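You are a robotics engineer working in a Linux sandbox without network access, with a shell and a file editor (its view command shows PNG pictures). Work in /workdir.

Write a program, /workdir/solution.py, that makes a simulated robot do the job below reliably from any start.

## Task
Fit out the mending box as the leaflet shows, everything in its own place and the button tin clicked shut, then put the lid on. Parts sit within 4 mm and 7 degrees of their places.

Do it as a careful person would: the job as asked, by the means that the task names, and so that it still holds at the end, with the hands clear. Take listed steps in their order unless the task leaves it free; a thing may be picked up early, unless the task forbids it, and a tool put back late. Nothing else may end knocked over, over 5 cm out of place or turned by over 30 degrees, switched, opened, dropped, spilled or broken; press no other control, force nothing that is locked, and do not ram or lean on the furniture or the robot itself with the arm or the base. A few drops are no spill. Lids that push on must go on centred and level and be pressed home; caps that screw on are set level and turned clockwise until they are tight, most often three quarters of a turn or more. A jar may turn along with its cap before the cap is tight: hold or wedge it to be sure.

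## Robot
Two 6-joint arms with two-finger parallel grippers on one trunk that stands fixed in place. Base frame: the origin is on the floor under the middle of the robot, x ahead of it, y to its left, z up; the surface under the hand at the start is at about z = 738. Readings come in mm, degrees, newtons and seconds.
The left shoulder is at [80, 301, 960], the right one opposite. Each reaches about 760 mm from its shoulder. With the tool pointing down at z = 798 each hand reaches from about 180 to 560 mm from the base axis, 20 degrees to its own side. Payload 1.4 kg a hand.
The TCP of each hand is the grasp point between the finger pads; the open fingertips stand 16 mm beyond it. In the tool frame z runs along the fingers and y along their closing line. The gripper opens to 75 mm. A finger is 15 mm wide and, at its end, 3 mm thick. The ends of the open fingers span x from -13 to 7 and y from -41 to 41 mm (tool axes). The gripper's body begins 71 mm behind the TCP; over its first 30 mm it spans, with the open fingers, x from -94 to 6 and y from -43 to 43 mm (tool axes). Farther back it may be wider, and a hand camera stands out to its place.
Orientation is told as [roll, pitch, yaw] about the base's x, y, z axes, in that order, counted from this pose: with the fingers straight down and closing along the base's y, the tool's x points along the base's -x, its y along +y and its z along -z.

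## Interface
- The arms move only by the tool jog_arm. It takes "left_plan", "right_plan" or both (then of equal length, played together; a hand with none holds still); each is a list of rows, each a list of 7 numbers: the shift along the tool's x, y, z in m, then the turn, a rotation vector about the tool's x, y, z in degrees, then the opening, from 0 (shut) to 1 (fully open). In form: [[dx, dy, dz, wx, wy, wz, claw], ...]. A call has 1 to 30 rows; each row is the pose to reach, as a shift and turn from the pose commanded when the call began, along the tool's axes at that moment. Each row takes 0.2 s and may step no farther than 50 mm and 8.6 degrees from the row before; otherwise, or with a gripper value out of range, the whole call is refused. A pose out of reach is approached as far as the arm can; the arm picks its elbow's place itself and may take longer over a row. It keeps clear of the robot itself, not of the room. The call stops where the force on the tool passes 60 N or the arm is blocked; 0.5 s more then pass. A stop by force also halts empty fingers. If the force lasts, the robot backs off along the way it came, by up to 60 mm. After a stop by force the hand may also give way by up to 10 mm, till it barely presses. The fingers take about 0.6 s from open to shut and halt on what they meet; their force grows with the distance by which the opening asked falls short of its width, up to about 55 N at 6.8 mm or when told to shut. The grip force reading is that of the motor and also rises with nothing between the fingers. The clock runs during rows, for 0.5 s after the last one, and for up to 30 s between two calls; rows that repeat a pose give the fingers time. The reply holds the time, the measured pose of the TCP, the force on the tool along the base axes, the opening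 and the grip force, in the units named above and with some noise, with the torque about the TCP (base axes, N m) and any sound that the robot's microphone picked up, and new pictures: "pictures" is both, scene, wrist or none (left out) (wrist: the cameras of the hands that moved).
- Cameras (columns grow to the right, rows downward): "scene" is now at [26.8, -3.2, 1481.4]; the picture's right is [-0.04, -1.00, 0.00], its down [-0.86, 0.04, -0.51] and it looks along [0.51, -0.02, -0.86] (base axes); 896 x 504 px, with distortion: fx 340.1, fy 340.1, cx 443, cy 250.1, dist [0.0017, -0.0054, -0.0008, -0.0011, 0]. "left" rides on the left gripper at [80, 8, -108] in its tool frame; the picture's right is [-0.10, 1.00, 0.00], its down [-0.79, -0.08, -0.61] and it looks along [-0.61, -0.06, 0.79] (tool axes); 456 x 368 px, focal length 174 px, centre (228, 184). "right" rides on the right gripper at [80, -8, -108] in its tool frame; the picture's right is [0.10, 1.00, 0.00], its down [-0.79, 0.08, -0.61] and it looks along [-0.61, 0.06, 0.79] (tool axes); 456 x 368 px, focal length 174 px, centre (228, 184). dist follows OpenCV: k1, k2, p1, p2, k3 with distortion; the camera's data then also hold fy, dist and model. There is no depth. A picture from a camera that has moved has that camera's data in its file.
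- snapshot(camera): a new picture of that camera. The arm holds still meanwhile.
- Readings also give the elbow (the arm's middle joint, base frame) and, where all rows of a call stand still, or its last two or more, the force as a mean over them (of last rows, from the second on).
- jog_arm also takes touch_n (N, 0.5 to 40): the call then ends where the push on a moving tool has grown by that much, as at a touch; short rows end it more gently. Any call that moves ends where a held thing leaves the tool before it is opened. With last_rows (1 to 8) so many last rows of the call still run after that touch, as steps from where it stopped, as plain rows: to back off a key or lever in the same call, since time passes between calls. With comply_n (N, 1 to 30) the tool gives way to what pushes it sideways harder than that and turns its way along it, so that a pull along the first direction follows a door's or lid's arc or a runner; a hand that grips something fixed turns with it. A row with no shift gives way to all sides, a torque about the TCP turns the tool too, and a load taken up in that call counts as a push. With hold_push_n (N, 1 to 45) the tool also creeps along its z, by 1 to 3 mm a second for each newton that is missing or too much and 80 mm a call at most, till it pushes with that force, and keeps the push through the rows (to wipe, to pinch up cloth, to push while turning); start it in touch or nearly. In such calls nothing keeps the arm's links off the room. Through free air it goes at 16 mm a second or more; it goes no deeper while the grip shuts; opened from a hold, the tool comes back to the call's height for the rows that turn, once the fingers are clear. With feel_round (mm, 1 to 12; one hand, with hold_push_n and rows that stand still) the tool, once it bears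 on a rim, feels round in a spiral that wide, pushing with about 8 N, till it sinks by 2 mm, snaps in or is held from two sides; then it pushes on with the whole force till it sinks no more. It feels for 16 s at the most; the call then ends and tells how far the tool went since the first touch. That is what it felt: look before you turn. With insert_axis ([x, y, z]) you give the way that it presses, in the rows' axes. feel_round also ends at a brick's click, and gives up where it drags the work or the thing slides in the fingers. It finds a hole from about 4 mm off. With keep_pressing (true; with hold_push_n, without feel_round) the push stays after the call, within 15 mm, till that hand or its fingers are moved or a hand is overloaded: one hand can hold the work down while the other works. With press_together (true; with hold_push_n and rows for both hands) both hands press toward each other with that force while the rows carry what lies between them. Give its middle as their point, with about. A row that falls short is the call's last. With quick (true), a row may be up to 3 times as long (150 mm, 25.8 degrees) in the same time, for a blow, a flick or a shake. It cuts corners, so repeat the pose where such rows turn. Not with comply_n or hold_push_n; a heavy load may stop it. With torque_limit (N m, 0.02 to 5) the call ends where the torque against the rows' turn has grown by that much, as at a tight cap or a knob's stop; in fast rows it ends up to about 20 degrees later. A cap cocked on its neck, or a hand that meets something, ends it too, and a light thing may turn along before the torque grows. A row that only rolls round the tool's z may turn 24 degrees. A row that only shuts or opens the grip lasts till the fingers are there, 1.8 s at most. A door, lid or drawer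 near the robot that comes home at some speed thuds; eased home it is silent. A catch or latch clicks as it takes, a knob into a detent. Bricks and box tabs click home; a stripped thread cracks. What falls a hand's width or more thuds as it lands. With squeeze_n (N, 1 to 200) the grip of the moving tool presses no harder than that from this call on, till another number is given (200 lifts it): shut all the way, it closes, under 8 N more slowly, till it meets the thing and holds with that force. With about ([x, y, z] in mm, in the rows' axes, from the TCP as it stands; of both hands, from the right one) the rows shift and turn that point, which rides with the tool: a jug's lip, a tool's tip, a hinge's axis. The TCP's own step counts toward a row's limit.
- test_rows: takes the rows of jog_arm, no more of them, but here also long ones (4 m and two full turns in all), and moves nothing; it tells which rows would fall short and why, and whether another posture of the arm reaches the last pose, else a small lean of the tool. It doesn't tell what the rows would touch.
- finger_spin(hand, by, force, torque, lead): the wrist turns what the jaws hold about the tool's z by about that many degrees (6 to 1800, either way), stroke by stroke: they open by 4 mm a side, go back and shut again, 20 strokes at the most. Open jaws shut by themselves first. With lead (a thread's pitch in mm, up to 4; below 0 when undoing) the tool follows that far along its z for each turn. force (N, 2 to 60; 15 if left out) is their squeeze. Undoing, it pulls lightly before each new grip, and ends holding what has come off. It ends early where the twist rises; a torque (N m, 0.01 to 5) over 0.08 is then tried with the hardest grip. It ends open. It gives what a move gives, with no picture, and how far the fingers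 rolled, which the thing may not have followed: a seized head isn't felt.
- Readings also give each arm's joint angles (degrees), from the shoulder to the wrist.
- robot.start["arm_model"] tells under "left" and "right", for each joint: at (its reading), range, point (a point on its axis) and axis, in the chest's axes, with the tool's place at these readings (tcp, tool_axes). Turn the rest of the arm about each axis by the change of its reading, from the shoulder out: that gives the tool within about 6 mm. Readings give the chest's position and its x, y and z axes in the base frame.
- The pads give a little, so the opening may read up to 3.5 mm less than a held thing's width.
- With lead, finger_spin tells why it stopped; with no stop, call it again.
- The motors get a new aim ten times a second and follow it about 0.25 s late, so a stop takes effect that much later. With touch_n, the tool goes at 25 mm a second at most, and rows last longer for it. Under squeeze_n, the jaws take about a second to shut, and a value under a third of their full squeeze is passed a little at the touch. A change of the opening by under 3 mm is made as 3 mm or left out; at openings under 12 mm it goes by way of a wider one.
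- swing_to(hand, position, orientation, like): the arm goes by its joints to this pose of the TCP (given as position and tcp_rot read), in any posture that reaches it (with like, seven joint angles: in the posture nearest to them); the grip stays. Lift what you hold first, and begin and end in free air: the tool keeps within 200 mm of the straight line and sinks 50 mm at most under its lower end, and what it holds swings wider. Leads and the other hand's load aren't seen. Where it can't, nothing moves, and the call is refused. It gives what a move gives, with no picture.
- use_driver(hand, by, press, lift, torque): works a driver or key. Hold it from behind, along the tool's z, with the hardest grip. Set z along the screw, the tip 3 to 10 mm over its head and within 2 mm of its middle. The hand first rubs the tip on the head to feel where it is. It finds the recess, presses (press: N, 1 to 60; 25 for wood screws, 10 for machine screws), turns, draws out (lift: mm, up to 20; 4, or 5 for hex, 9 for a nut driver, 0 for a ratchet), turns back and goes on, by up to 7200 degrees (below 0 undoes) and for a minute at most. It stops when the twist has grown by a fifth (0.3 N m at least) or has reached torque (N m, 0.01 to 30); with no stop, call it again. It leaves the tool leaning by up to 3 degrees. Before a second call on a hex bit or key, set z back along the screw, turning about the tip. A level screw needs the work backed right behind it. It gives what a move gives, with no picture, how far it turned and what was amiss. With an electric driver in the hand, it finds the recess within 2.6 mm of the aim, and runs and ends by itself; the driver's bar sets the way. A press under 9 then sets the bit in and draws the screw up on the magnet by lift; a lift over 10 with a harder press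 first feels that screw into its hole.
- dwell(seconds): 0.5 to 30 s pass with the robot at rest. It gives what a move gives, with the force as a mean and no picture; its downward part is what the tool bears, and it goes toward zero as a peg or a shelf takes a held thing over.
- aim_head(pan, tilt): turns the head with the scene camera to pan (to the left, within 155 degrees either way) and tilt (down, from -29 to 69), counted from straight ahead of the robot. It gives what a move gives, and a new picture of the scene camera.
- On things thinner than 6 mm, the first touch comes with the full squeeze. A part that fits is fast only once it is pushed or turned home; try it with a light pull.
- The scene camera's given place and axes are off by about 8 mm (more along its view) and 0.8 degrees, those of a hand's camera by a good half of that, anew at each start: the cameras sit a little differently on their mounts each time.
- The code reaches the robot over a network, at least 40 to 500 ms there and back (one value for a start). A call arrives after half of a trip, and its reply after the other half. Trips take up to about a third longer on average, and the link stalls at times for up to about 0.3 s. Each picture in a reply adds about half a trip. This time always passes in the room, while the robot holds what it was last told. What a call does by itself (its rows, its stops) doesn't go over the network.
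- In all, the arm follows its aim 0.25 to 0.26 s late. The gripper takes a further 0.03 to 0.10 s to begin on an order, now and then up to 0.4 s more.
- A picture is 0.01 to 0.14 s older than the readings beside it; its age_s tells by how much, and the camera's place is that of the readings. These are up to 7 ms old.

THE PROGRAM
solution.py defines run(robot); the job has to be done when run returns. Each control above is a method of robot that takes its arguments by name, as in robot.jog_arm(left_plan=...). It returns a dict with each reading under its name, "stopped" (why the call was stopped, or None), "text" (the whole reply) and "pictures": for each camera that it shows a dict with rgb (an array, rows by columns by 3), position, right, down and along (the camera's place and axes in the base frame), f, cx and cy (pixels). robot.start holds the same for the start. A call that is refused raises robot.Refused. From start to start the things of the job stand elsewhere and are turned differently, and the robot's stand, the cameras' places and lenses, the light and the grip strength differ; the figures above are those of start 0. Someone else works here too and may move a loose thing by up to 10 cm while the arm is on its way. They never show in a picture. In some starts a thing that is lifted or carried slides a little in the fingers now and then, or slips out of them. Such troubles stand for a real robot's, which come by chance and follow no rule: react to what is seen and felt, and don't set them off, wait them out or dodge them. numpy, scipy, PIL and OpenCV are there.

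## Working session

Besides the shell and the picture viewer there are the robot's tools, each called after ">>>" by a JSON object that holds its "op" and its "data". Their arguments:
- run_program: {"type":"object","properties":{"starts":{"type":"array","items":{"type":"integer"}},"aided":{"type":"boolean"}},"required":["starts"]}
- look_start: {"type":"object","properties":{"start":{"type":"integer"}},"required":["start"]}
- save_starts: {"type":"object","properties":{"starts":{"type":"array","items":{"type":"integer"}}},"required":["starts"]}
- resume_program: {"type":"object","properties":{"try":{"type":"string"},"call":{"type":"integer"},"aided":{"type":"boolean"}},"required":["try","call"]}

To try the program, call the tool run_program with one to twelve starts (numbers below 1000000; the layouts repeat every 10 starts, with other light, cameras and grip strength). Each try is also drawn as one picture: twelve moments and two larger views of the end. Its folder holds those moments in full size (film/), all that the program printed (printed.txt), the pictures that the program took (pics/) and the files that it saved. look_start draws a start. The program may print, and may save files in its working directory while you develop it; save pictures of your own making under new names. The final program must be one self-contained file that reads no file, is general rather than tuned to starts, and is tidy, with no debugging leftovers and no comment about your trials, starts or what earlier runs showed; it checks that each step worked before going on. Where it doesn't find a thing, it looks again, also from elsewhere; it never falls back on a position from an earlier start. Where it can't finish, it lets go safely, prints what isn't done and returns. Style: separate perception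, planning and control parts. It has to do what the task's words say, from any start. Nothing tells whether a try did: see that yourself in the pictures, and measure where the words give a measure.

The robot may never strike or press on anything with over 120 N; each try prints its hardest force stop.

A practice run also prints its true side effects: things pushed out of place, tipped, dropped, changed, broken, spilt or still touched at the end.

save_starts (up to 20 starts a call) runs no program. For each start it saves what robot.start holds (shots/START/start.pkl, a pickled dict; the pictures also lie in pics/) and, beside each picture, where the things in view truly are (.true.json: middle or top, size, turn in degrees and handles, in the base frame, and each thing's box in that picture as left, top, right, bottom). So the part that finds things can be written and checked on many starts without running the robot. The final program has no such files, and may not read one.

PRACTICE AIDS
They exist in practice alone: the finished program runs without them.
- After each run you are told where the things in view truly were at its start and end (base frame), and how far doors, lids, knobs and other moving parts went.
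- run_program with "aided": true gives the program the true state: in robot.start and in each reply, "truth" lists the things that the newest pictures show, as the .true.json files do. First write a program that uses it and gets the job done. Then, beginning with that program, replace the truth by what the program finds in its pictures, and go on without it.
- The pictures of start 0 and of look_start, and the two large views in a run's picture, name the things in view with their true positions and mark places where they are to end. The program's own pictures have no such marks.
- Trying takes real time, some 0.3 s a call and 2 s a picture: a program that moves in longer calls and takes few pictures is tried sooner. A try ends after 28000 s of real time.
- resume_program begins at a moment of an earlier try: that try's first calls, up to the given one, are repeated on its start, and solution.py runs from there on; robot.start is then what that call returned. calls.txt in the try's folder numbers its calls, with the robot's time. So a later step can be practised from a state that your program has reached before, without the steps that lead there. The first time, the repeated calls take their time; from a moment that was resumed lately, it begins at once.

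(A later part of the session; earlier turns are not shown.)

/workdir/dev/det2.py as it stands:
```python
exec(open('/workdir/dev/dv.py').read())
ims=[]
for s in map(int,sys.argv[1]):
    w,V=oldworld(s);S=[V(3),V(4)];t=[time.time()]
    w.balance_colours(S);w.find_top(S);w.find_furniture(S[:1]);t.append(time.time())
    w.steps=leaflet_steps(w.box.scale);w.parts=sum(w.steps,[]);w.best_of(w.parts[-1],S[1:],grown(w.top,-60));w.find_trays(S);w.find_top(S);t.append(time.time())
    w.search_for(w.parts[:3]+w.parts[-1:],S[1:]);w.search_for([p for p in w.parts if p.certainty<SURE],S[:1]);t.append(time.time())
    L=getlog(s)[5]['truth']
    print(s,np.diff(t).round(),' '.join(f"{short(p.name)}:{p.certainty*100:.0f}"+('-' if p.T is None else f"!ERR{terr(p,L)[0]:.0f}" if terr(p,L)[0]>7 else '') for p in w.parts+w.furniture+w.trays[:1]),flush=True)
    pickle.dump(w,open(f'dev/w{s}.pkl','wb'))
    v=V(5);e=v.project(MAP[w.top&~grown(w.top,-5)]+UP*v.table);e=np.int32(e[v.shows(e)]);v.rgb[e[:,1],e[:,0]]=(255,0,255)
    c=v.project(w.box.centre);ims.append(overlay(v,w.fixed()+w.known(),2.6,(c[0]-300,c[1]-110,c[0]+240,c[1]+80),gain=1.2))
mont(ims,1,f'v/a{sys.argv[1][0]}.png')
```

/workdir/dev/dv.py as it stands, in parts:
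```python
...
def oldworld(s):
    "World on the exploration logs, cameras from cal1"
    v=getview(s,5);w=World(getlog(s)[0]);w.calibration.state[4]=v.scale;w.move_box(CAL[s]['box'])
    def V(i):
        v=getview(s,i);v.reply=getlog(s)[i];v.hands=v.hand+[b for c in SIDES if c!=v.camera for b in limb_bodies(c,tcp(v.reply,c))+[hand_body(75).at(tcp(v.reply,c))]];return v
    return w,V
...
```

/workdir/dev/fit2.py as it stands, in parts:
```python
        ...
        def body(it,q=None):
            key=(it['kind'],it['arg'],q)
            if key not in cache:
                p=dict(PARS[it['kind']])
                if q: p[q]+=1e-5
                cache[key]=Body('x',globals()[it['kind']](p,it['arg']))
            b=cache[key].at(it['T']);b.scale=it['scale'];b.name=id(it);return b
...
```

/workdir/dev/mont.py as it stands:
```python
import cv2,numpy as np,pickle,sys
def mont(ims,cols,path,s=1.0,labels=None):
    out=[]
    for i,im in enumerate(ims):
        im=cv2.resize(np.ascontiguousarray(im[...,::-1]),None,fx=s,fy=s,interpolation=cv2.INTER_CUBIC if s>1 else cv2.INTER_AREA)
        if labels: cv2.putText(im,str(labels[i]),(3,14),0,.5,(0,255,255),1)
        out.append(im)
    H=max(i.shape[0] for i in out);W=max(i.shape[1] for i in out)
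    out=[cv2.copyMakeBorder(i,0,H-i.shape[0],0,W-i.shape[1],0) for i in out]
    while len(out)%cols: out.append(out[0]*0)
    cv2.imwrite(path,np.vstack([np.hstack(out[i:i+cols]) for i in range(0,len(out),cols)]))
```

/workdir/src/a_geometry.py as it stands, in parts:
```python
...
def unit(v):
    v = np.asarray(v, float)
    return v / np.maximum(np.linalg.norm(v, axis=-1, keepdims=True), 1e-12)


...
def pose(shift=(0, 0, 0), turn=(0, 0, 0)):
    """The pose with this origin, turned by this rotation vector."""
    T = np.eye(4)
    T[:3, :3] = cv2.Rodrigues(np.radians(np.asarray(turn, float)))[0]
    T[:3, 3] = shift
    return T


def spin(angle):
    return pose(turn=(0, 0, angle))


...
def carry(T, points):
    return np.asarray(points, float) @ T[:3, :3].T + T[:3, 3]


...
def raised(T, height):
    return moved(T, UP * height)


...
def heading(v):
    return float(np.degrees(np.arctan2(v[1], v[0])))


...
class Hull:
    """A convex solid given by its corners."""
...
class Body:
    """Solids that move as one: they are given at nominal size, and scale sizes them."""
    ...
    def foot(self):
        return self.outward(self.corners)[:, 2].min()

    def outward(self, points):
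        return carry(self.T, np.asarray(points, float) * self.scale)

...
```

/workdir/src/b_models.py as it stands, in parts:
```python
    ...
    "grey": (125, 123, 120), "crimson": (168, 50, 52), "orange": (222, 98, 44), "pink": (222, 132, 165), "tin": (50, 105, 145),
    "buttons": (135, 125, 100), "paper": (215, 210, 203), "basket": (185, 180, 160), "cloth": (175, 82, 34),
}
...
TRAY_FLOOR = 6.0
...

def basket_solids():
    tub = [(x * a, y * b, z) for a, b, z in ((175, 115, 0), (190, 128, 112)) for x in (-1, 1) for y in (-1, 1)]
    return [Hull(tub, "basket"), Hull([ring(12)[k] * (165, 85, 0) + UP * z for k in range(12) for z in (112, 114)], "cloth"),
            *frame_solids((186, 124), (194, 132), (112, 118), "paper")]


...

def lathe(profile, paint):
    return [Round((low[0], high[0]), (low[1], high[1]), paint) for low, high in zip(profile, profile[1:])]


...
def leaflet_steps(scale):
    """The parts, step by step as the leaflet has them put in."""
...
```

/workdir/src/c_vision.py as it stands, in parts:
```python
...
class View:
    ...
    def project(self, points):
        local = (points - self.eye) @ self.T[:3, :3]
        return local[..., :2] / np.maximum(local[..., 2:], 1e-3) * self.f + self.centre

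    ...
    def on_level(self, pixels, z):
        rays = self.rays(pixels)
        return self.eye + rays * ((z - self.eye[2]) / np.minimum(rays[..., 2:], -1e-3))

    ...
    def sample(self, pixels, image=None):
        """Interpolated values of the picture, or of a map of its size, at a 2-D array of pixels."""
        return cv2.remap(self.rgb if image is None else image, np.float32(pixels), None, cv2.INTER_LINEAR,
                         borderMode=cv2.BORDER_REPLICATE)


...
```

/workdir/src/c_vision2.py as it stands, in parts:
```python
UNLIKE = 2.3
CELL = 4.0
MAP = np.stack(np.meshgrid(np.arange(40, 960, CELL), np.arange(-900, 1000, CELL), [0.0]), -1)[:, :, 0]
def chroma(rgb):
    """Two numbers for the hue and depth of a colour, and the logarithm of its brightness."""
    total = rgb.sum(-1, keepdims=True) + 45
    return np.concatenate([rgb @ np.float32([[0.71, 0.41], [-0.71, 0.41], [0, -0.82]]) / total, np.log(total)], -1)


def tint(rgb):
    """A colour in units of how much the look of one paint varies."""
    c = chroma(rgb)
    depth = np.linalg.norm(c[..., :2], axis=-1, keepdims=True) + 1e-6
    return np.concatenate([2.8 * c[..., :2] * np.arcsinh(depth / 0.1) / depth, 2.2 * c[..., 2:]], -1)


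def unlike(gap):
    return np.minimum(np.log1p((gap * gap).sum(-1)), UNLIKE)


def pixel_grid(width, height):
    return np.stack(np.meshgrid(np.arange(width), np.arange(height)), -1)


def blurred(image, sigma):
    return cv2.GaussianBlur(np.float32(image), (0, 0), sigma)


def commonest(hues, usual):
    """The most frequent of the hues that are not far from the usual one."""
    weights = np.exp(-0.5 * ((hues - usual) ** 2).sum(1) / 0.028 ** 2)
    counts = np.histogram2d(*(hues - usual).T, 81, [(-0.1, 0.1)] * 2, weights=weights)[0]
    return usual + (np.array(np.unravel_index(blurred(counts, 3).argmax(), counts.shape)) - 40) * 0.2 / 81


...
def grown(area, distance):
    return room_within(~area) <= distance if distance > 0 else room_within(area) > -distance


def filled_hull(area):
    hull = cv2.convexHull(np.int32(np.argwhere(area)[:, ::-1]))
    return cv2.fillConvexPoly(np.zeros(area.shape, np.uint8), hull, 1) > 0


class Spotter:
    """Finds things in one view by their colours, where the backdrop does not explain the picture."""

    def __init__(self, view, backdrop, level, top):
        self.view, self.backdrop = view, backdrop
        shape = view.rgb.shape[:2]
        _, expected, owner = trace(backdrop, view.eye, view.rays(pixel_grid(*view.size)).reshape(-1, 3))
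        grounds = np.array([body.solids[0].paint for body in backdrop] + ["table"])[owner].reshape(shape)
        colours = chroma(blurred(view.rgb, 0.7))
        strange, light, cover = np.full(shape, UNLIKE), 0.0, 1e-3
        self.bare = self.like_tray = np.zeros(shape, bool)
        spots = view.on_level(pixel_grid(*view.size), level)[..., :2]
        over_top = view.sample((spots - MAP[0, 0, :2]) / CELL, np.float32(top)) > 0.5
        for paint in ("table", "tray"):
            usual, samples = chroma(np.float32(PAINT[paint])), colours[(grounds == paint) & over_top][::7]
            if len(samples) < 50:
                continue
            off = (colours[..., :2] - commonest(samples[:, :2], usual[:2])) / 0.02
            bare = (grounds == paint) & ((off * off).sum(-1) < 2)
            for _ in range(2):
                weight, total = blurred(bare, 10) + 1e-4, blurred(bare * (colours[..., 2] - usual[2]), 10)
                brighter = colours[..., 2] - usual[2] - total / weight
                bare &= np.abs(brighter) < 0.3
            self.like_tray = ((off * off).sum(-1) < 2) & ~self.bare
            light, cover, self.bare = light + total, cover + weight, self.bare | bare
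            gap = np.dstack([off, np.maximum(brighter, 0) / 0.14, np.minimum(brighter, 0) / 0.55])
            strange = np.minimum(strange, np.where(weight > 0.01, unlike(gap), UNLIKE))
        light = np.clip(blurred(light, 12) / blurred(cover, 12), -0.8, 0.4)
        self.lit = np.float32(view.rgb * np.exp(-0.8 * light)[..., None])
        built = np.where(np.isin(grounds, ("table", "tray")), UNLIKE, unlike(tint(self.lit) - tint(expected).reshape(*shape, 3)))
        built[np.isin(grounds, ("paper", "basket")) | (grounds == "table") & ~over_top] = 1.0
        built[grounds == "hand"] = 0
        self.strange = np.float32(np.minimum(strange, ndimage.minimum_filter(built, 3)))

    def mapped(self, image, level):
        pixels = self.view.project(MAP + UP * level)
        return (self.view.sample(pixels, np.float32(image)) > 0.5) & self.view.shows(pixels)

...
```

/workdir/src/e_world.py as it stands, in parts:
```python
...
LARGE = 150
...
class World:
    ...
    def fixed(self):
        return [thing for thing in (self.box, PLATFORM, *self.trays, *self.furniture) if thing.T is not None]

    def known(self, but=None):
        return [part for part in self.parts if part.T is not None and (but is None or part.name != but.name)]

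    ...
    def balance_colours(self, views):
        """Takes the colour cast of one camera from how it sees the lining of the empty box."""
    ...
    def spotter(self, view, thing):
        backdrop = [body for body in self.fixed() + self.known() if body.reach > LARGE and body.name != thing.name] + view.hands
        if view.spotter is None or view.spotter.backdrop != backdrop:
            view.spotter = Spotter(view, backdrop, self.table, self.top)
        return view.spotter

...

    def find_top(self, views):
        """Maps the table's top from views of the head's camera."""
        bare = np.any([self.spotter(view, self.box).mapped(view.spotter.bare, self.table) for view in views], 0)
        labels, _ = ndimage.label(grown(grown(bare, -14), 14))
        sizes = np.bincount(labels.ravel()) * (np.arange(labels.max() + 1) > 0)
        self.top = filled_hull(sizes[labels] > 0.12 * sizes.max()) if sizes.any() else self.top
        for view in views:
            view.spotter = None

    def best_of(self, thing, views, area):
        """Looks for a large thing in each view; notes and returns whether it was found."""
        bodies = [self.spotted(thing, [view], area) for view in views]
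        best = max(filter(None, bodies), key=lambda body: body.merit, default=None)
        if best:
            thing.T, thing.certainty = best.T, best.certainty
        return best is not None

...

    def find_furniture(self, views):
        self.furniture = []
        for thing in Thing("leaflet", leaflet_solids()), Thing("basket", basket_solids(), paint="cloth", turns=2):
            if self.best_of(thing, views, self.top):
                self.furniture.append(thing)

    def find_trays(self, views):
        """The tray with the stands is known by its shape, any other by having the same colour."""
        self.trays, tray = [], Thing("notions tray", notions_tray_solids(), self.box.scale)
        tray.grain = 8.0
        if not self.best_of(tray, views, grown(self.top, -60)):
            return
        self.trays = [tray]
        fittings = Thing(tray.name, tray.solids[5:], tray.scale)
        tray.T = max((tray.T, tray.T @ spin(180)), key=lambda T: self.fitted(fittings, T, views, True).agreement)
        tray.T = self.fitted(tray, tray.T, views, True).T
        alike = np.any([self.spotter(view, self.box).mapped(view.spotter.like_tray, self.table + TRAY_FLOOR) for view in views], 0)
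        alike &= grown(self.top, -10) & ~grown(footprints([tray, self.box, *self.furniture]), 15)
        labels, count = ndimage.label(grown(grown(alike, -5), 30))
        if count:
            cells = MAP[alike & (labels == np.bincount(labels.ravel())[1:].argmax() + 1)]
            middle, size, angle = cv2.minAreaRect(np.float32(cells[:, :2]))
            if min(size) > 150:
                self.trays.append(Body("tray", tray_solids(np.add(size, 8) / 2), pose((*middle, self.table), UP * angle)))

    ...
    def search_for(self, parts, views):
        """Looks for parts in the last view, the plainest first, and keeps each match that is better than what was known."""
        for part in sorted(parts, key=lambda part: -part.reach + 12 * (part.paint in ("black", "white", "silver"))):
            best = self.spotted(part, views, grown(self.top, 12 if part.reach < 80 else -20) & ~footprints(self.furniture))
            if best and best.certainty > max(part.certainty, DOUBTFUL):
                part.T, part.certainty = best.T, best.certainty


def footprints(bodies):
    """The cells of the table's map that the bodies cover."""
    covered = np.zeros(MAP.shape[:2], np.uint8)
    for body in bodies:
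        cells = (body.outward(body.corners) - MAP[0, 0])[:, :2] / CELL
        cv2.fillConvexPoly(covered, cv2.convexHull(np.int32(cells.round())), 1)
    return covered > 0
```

View /workdir/v/a5.png

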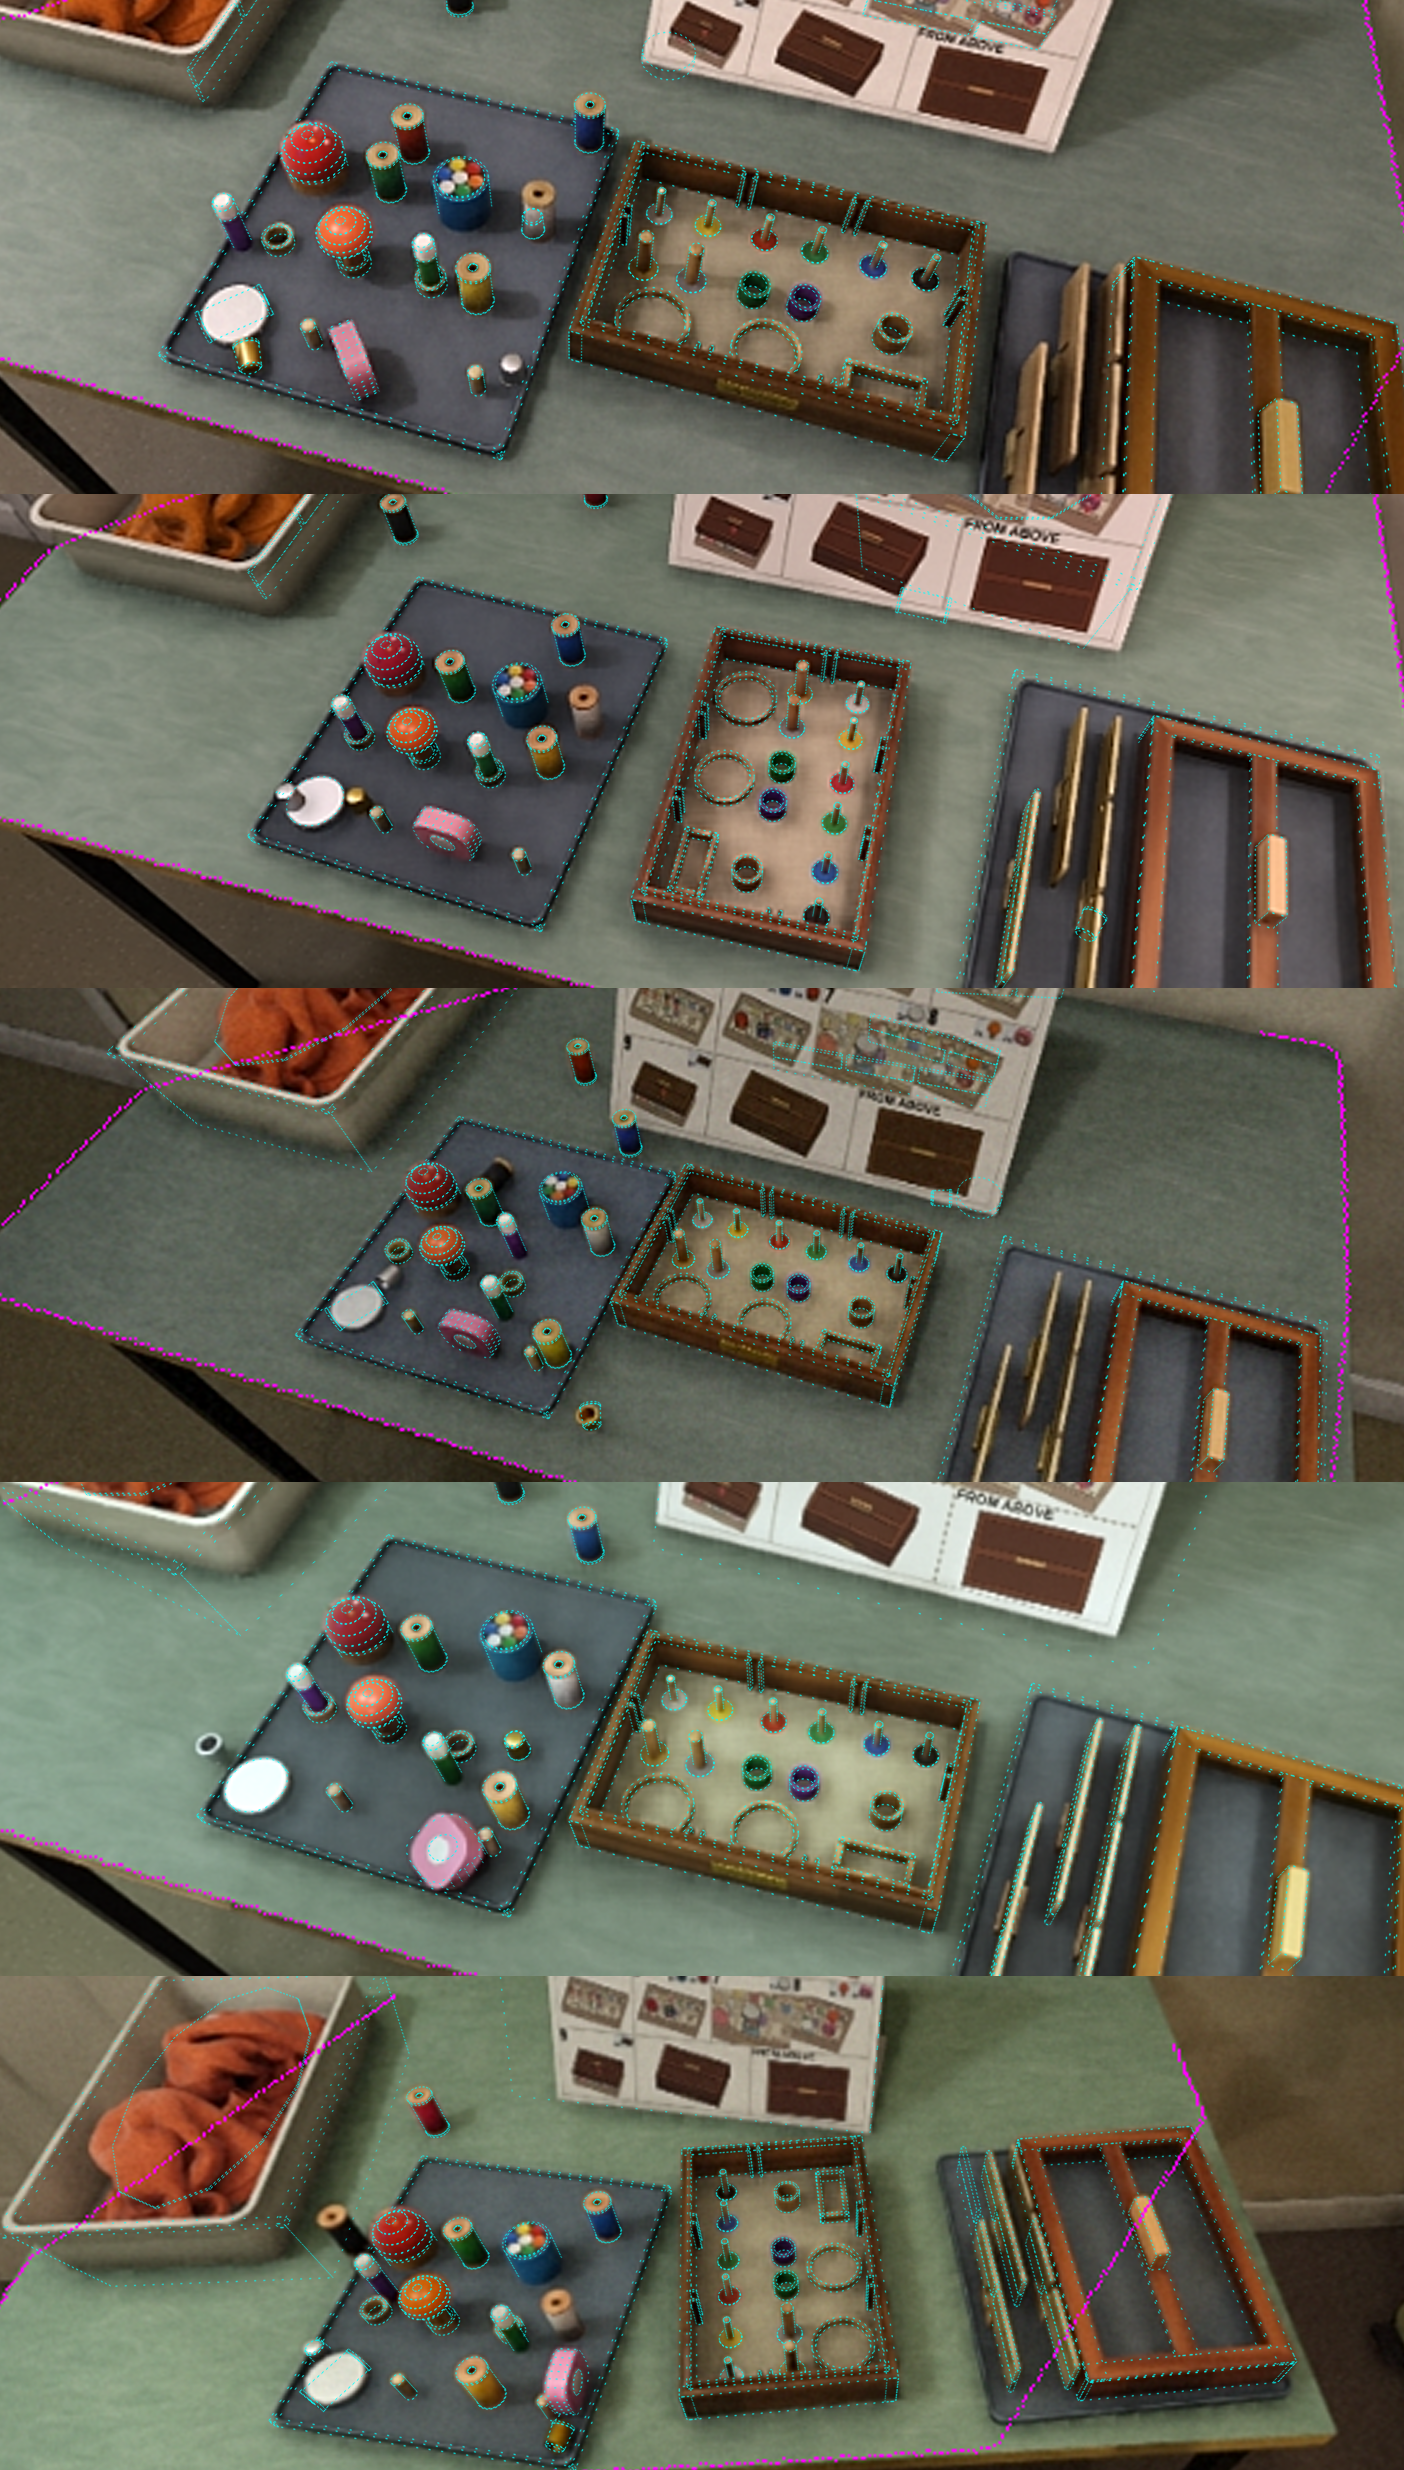

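View /workdir/start0/pics/000_scene.png

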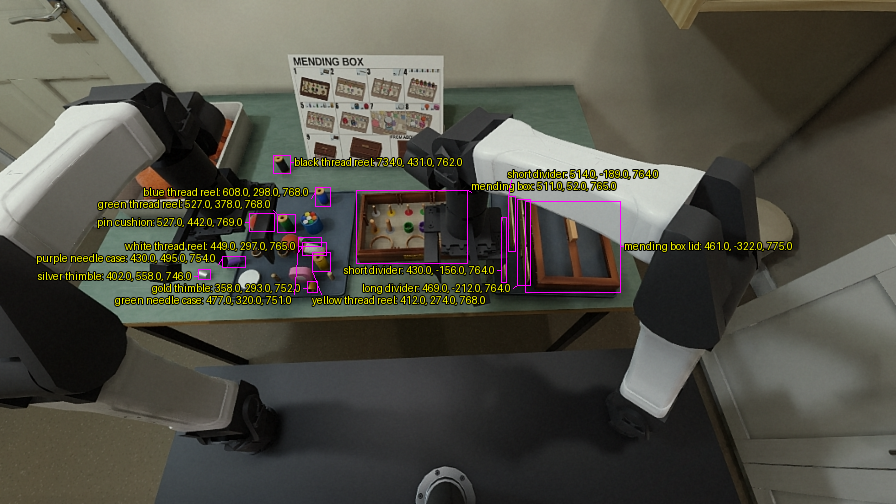

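```bash
cd /workdir && python - <<'E'
import re
p='src/c_vision2.py';s=open(p).read()
old=s[s.index('def filled_hull'):s.index('class Spotter')]
new='''def pieces(area, gap=0):
    """The cells of each connected piece of an area, the largest first."""
    labels, count = ndimage.label(grown(area, gap) if gap else area)
    return sorted((MAP[area & (labels == k + 1)] for k in range(count)), key=len, reverse=True)


def corners_of(cells):
    """The corners of the convex outline of some cells, anticlockwise."""
    corners = cv2.approxPolyDP(cv2.convexHull(np.float32(cells[:, :2])), CELL, True)[:, 0]
    return np.c_[corners, np.zeros(len(corners))]


def frontage(cells):
    """A frame in the middle of the cells' longest side that faces the robot, with x inward, and their depth and width."""
    corners = corners_of(cells)
    inward = np.cross(UP, np.roll(corners, -1, 0) - corners)
    T = spin(heading(inward[inward[:, 0].argmax()]))
    local = cells @ T[:3, :3]
    depth = local[:, 0] - local[:, 0].min()
    return T @ pose((local[:, 0].min(), 0, 0)), depth, local[:, 1]


def covered(outlines):
    """The cells of the map that lie within any of some convex outlines."""
    cells = np.zeros(MAP.shape[:2], np.uint8)
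    for corners in outlines:
        cv2.fillConvexPoly(cells, cv2.convexHull(np.int32(((corners - MAP[0, 0])[:, :2] / CELL).round())), 1)
    return cells > 0


def footprints(bodies):
    return covered(body.outward(body.corners) for body in bodies)


'''
s=s.replace(old,new).replace('"""A frame in the middle of the cells\' longest side that faces the robot, with x inward, and their depth and width."""','"""A frame on the cells\' longest side that faces the robot, with x inward, and their x and y in it."""');open(p,'w').write(s)
p='src/b_models.py';s=open(p).read()
old=s[s.index('def basket_solids'):s.index('def lathe')]
new='''def basket_solids(foot):
    rim = foot + 18 * unit(foot - foot.mean(0)) + UP * 120
    return [Hull(np.vstack([foot, rim]), "basket")]


def leaflet_solids(ends):
    top = np.ptp(ends) * np.array([0.355, 0.615])
    return [Hull([(x + thick, y, z) for x, z in ((0, 0), top) for y in ends for thick in (0, 4)], "paper")]


'''
s=s.replace(old,new).replace(', "cloth": (175, 82, 34)','');open(p,'w').write(s)
p='src/e_world.py';s=open(p).read()
s=s[:s.index('\n\ndef footprints')]
old=s[s.index('    def find_top'):s.index('    def best_of')]
new='''    def mapped(self, views, feature, height=0):
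        """The cells of the table's map in which any of the views shows a feature."""
        spotters = [self.spotter(view, self.box) for view in views]
        return np.any([spotter.mapped(getattr(spotter, feature), self.table + height) for spotter in spotters], 0)

    def find_top(self, views):
        """Maps the table's top from views of the head's camera."""
        bare = pieces(grown(grown(self.mapped(views, "bare"), -14), 14))
        if bare:
            T, xs, ys = frontage(np.vstack([cells for cells in bare if len(cells) > 0.12 * len(bare[0])]))
            self.top = covered([carry(T, [(x, y, 0) for x in (0, xs.max()) for y in (ys.min(), ys.max())])])
        for view in views:
            view.spotter = None

'''
s=s.replace(old,new)
old=s[s.index('    def find_furniture'):s.index('    def find_trays')]
new='''    def find_furniture(self, views):
        """What is large and not yet known is the leaflet, if it is pale, or else a basket."""
        self.furniture = []
        large = [body for body in self.fixed() + self.known() if body.reach > LARGE]
        hidden = covered(views[0].on_level(views[0].project(body.outward(body.corners)), self.table) for body in large)
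        unknown = self.top & self.mapped(views, "clear") & ~self.mapped(views, "bare") & ~grown(hidden, 6)
        pale = self.mapped(views, "pale")
        for cells in pieces(grown(unknown, -45)):
            area = grown(covered([cells]), 45)
            if pale[area].mean() > 0.3:
                T, xs, ys = frontage(pieces(pale & unknown & grown(area, 25), 6)[0])
                solids = leaflet_solids((ys[xs < 25].min() - 3, ys[xs < 25].max() + 3))
                self.furniture.append(Body("leaflet", solids, raised(T, self.table) @ pose((-3, 0, 0))))
            else:
                self.furniture.append(Body("basket", basket_solids(corners_of(MAP[area])), pose(UP * self.table)))

'''
s=s.replace(old,new)
old=s[s.index('        alike = np.any('):s.index('            if min(size) > 150')]
new='''        alike = self.mapped(views, "like_tray", TRAY_FLOOR) & grown(self.top, -10) & ~grown(footprints([tray, self.box]), 15)
        for cells in pieces(grown(alike, -5), 25)[:1]:
            middle, size, angle = cv2.minAreaRect(np.float32(cells[:, :2]))
'''
s=s.replace(old,new).replace('np.add(size, 8)','np.add(size, 10)').replace('in ("black", "white", "silver")','in ("black", "white")')
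open(p,'w').write(s)
p='src/c_vision2.py';s=open(p).read()
s=s.replace('''        built[grounds == "hand"] = 0
''','''        built[grounds == "hand"] = 0
        self.clear = grounds != "hand"
        self.pale = (colours[..., 2] > np.median(colours[self.bare, 2]) + 0.3) & (np.linalg.norm(colours[..., :2], axis=-1) < 0.07)
''').replace("self.like_tray = ((off * off).sum(-1) < 2) & ~self.bare","self.like_tray = ((off * off).sum(-1) < 2) & ~self.bare & (colours[..., 2] < np.median(samples[:, 2]) + 0.4)")
open(p,'w').write(s)
p='dev/det2.py';s=open(p).read()
s=s.replace("w.find_furniture(S[:1]);","").replace("w.find_trays(S);w.find_top(S);","w.find_trays(S);w.find_top(S);w.find_furniture(S);").replace("w.parts+w.furniture+w.trays[:1])","w.parts+w.trays[:1]),[b.name for b in w.furniture+w.trays[1:]]")
s=s.replace("2.6,(c[0]-300,c[1]-110,c[0]+240,c[1]+80)","1.7,(c[0]-340,c[1]-170,c[0]+270,c[1]+110)")
open(p,'w').write(s)
E
python dev/det2.py 01234 & python dev/det2.py 56789; wait
```

```text
0 [ 1.  6. 13.] LonDiv:34 ShoDiv1:45 ShoDiv2:39 WhiRee:45!ERR9 YelRee:55 RedRee:48 GreRee:0- BluRee:39 BlaRee:43 GreCas:9!ERR77 PurCas:32!ERR9 GolThi:26 SilThi:16 ButTin:24 PinCus:36 TinLid:72 DarMus:46 TapMea:72 BoxLid:56 NotTra:34 ['basket', 'leaflet', 'tray']
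5 [ 1.  5. 16.] LonDiv:19 ShoDiv1:28 ShoDiv2:28 WhiRee:39 YelRee:45 RedRee:42 GreRee:34 BluRee:30 BlaRee:42 GreCas:41 PurCas:45 GolThi:39 SilThi:36 ButTin:13 PinCus:40 TinLid:81 DarMus:71 TapMea:67 BoxLid:39 NotTra:24 ['basket', 'leaflet', 'leaflet']
6 [ 1.  6. 15.] LonDiv:23!ERR626 ShoDiv1:29!ERR434 ShoDiv2:19!ERR414 WhiRee:21!ERR221 YelRee:54 RedRee:55 GreRee:47 BluRee:41 BlaRee:45 GreCas:47 PurCas:27 GolThi:11!ERR610 SilThi:21!ERR591 ButTin:18 PinCus:47 TinLid:54 DarMus:77 TapMea:68 BoxLid:50 NotTra:37 ['basket', 'leaflet', 'tray']
1 [ 1.  6. 17.] LonDiv:28!ERR867 ShoDiv1:11!ERR476 ShoDiv2:29!ERR7 WhiRee:22!ERR494 YelRee:54 RedRee:49 GreRee:30 BluRee:16 BlaRee:39 GreCas:49 PurCas:35 GolThi:44 SilThi:40 ButTin:19 PinCus:48 TinLid:73 DarMus:61 TapMea:60 BoxLid:47!ERR8 NotTra:30 ['basket', 'basket', 'basket', 'basket']
2 [ 1.  6. 12.] LonDiv:30 ShoDiv1:39 ShoDiv2:30 WhiRee:47 YelRee:66 RedRee:61 GreRee:53 BluRee:49 BlaRee:45 GreCas:52 PurCas:50 GolThi:18 SilThi:27 ButTin:16 PinCus:45 TinLid:50 DarMus:61 TapMea:72 BoxLid:45 NotTra:43 ['basket', 'leaflet', 'tray']
7 [ 1.  5. 15.] LonDiv:24!ERR871 ShoDiv1:18!ERR378 ShoDiv2:24!ERR424 WhiRee:18!ERR393 YelRee:54 RedRee:45 GreRee:28 BluRee:28 BlaRee:13!ERR150 GreCas:41 PurCas:59 GolThi:20 SilThi:20!ERR434 ButTin:18 PinCus:49 TinLid:67 DarMus:66 TapMea:50 BoxLid:53 NotTra:29 ['basket', 'basket', 'basket', 'basket', 'tray']
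3 [ 1.  5. 16.] LonDiv:24!ERR886 ShoDiv1:28!ERR30 ShoDiv2:28 WhiRee:16!ERR405 YelRee:61 RedRee:52 GreRee:43 BluRee:41 BlaRee:41 GreCas:52 PurCas:61 GolThi:25 SilThi:16!ERR405 ButTin:21 PinCus:45 TinLid:75 DarMus:68 TapMea:63 BoxLid:37!ERR7 NotTra:29 ['leaflet', 'leaflet', 'leaflet', 'leaflet']
8 [ 1.  5. 18.] LonDiv:24!ERR870 ShoDiv1:16!ERR359 ShoDiv2:12!ERR540 WhiRee:20!ERR686 YelRee:37 RedRee:31 GreRee:36 BluRee:29 BlaRee:32 GreCas:54 PurCas:41 GolThi:37 SilThi:18!ERR443 ButTin:21 PinCus:43 TinLid:67 DarMus:25 TapMea:38 BoxLid:54 NotTra:26 ['basket', 'basket', 'leaflet', 'basket', 'tray']
9 [ 1.  5. 14.] LonDiv:11!ERR14 ShoDiv1:51 ShoDiv2:0- WhiRee:28!ERR516 YelRee:56 RedRee:51 GreRee:40 BluRee:36 BlaRee:37 GreCas:44 PurCas:39 GolThi:31 SilThi:16!ERR629 ButTin:24 PinCus:40 TinLid:77 DarMus:57 TapMea:61 BoxLid:45 NotTra:38 ['basket', 'leaflet', 'tray']
4 [ 1.  5. 20.] LonDiv:43 ShoDiv1:24!ERR293 ShoDiv2:0- WhiRee:44 YelRee:47 RedRee:20 GreRee:51 BluRee:33 BlaRee:20 GreCas:56 PurCas:49 GolThi:15 SilThi:13!ERR941 ButTin:21 PinCus:44 TinLid:57 DarMus:67 TapMea:74 BoxLid:41!ERR7 NotTra:43 ['leaflet', 'basket', 'basket', 'tray']
```

View /workdir/v/a0.png

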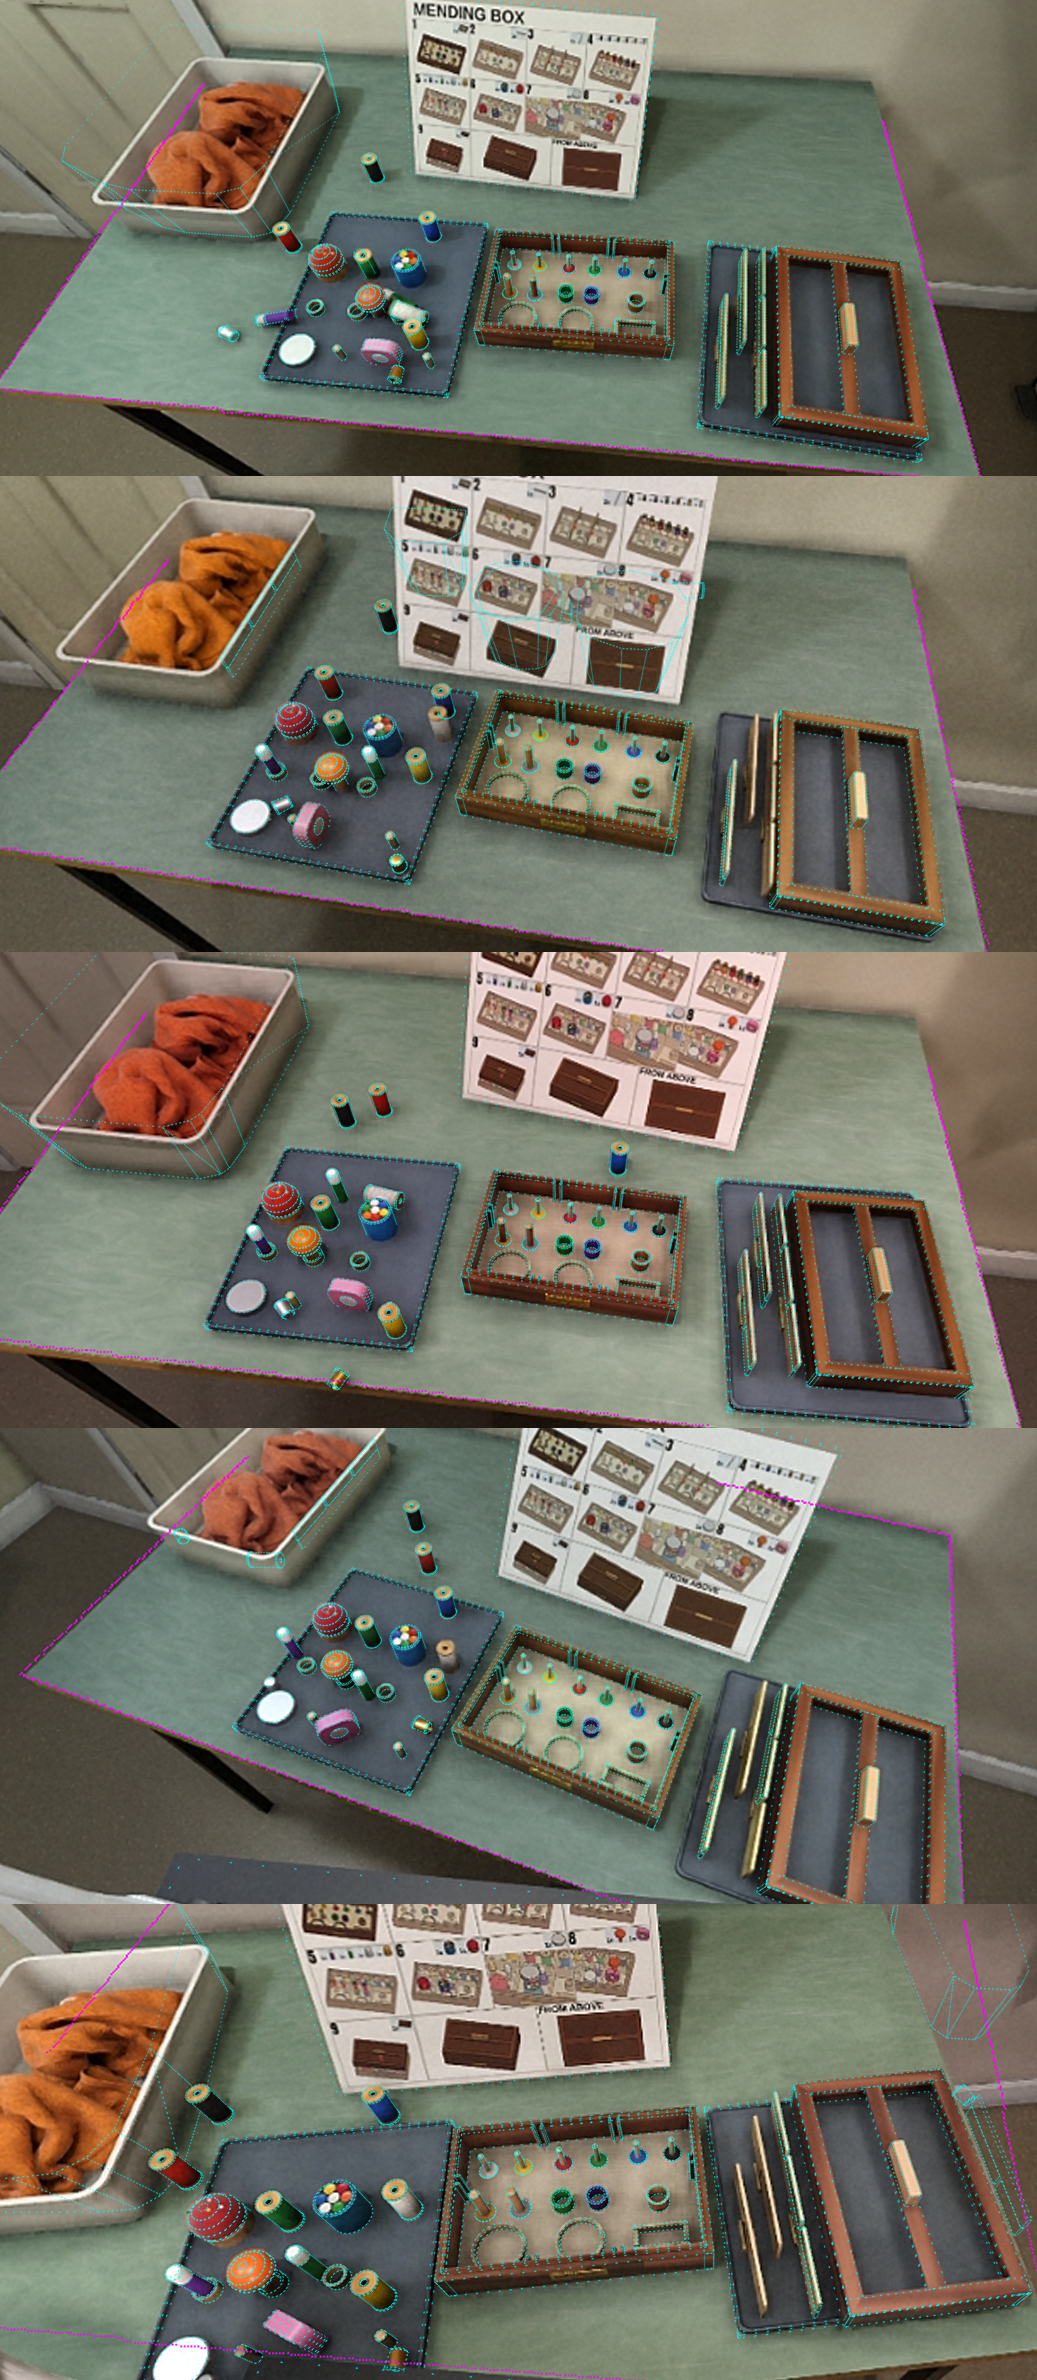

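```bash
cd /workdir && cat > dev/det3.py <<'E'
exec(open('/workdir/dev/dv.py').read())
ims=[]
for s in map(int,sys.argv[1]):
    w,V=oldworld(s);S=[V(3),V(4)]
    w.balance_colours(S);w.find_top(S)
    w.steps=leaflet_steps(w.box.scale);w.parts=sum(w.steps,[]);w.best_of(w.parts[-1],S[1:],grown(w.top,-60));w.find_trays(S);w.find_top(S);w.find_furniture(S);F=w.furniture;w.furniture=[];tr=w.trays;w.trays=tr[:1]
    im=np.uint8(np.clip(S[1].sample(S[1].project(MAP+UP*w.table))*1.2,0,255))
    im[w.mapped(S,'bare')]=(0,200,0);im[w.mapped(S,'like_tray')]=(0,0,255)
    for a,c in((w.top,(255,0,255)),(footprints(F),(255,0,0)),(footprints(tr),(255,255,0))): im[a&~grown(a,-5)]=c
    ims.append(np.ascontiguousarray(im.transpose(1,0,2)[::-1,::-1]));print(s,[b.name for b in F+tr])
mont(ims,3,f'v/a{sys.argv[1][0]}.png')
E
python dev/det3.py 134578
```

```text
1 ['basket', 'basket', 'basket', 'basket', 'notions tray']
3 ['leaflet', 'leaflet', 'leaflet', 'leaflet', 'notions tray']
4 ['leaflet', 'basket', 'basket', 'notions tray', 'tray']
5 ['basket', 'leaflet', 'leaflet', 'notions tray']
7 ['basket', 'basket', 'basket', 'basket', 'notions tray', 'tray']
8 ['basket', 'basket', 'leaflet', 'basket', 'notions tray', 'tray']
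```

View /workdir/v/a1.png

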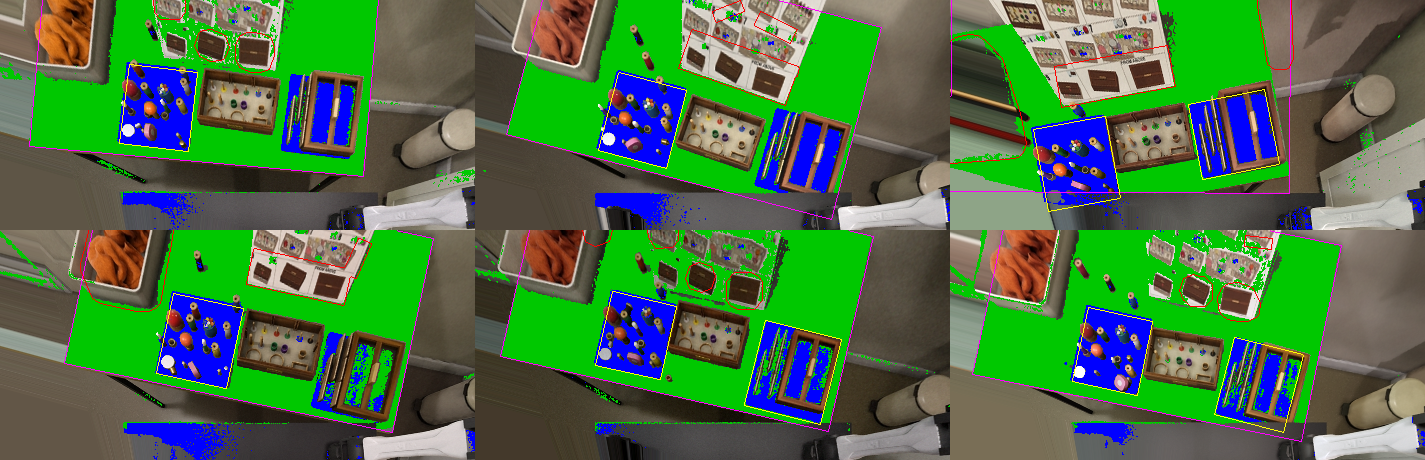

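```bash
cd /workdir && python - <<'E'
p='src/c_vision2.py';s=open(p).read()
old=s[s.index('        strange, light, cover = '):s.index('    def mapped(self, image, level)')]
new='''        strange, light, cover = np.full(shape, UNLIKE), np.zeros(shape), np.full(shape, 1e-3)
        spots = view.on_level(pixel_grid(*view.size), level)[..., :2]
        over_top = view.sample((spots - MAP[0, 0, :2]) / CELL, np.float32(top)) > 0.5
        misfits = {paint: np.full(shape, np.inf) for paint in ("table", "tray")}
        self.clear, self.pale = grounds != "hand", np.zeros(shape, bool)
        for paint in misfits:
            usual, samples = chroma(np.float32(PAINT[paint])), colours[(grounds == paint) & over_top][::7]
            if len(samples) < 50:
                continue
            off = (colours[..., :2] - commonest(samples[:, :2], usual[:2])) / 0.02
            bright = colours[..., 2] > np.median(samples[:, 2]) + 0.33
            misfits[paint] = (off * off).sum(-1) + 2 * bright
            bare = (grounds == paint) & (misfits[paint] < 2)
            for _ in range(2):
                weight, total = blurred(bare, 10) + 1e-4, blurred(bare * (colours[..., 2] - usual[2]), 10)
                brighter = colours[..., 2] - usual[2] - total / weight
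                bare &= np.abs(brighter) < 0.3
            light, cover = light + total, cover + weight
            gap = np.dstack([off, np.maximum(brighter, 0) / 0.14, np.minimum(brighter, 0) / 0.55])
            strange = np.minimum(strange, np.where(weight > 0.01, unlike(gap), UNLIKE))
            self.pale |= (paint == "table") & bright & (np.linalg.norm(colours[..., :2], axis=-1) < 0.07)
        self.bare = misfits["table"] < np.minimum(misfits["tray"] + 0.5, 2)
        self.like_tray = misfits["tray"] < np.minimum(misfits["table"], 2)
        light = np.clip(blurred(light, 12) / blurred(cover, 12), -0.8, 0.4)
        self.lit = np.float32(view.rgb * np.exp(-0.8 * light)[..., None])
        built = np.where(np.isin(grounds, ("table", "tray")), UNLIKE, unlike(tint(self.lit) - tint(expected).reshape(*shape, 3)))
        built[np.isin(grounds, ("paper", "basket")) | (grounds == "table") & ~over_top] = 1.0
        built[~self.clear] = 0
        self.strange = np.float32(np.minimum(strange, ndimage.minimum_filter(built, 3)))

'''
s=s.replace(old,new)
old=s[s.index('def frontage'):s.index('def covered')]
new='''def rectangle_round(points, angle):
    """The corners of the smallest rectangle at an angle that holds the points."""
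    local = carry(spin(-angle), points)
    return carry(spin(angle), list(itertools.product(*zip(local.min(0), local.max(0)))))


'''
s=s.replace(old,new);open(p,'w').write(s)
p='src/e_world.py';s=open(p).read()
old=s[s.index('            T, xs, ys = frontage(np.vstack'):s.index('        for view in views:\n            view.spotter = None\n\n    def best_of')]
new='''            corners = corners_of(np.vstack([cells for cells in bare if len(cells) > 0.12 * len(bare[0])]))
            clear = self.mapped(views, "clear")
            self.top = min((covered([rectangle_round(corners, angle)]) for angle in range(90)), key=lambda top: (top & clear).sum())
'''
s=s.replace(old,new)
old=s[s.index('        large = [body for'):s.index('    def find_trays')]
new='''        large = [body for body in [self.box] + self.trays + self.known() if body.reach > LARGE]
        hidden = covered(views[0].on_level(views[0].project(body.outward(body.corners)), self.table) for body in large)
        bare = grown(grown(self.mapped(views, "bare"), -13), 13)
        unknown, pale = self.top & self.mapped(views, "clear") & ~bare & ~grown(hidden, 6), self.mapped(views, "pale")
        for cells in pieces(grown(unknown, -45)):
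            area = grown(covered([cells]), 45)
            if pale[area].mean() > 0.3:
                self.furniture.append(leaflet_behind(pieces(pale & unknown & grown(area, 25), 6)[0], self.table))
            else:
                self.furniture.append(Body("basket", basket_solids(corners_of(MAP[area])), pose(UP * self.table)))

'''
s=s.replace(old,new).replace("pieces(grown(alike, -5), 25)","pieces(grown(alike, -5), 45)")
s+='''

def leaflet_behind(cells, level):
    """The leaflet that hides these cells: it stands on their longest side that faces the robot."""
    corners = corners_of(cells)
    inward = np.cross(UP, np.roll(corners, -1, 0) - corners)
    T = spin(heading(inward[inward[:, 0].argmax()]))
    xs, ys, _ = (cells @ T[:3, :3]).T
    foot = ys[xs < xs.min() + 25]
    return Body("leaflet", leaflet_solids((foot.min() - 3, foot.max() + 3)), T @ pose((xs.min() - 3, 0, level)))
'''
open(p,'w').write(s)
E
python dev/det3.py 01234 & python dev/det3.py 56789; wait; python -c "
import cv2,numpy as np
cv2.imwrite('v/a1.png',np.vstack([cv2.imread('v/a0.png'),cv2.imread('v/a5.png')]))"
```

```text
5 ['leaflet', 'basket', 'notions tray', 'tray']
6 ['basket', 'basket', 'leaflet', 'leaflet', 'notions tray']
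7 ['basket', 'basket', 'leaflet', 'leaflet', 'basket', 'notions tray', 'tray']
8 ['leaflet', 'notions tray', 'tray']
9 ['basket', 'basket', 'notions tray']
0 ['basket', 'leaflet', 'notions tray', 'tray']
1 ['basket', 'basket', 'leaflet', 'notions tray']
2 ['basket', 'basket', 'leaflet', 'notions tray']
3 ['leaflet', 'notions tray', 'tray']
4 ['leaflet', 'basket', 'notions tray', 'tray']/workdir/src/c_vision2.py:42: RuntimeWarning: overflow encountered in multiply
  return cv2.distanceTransform(np.uint8(area), cv2.DIST_L2, 5) * CELL
```

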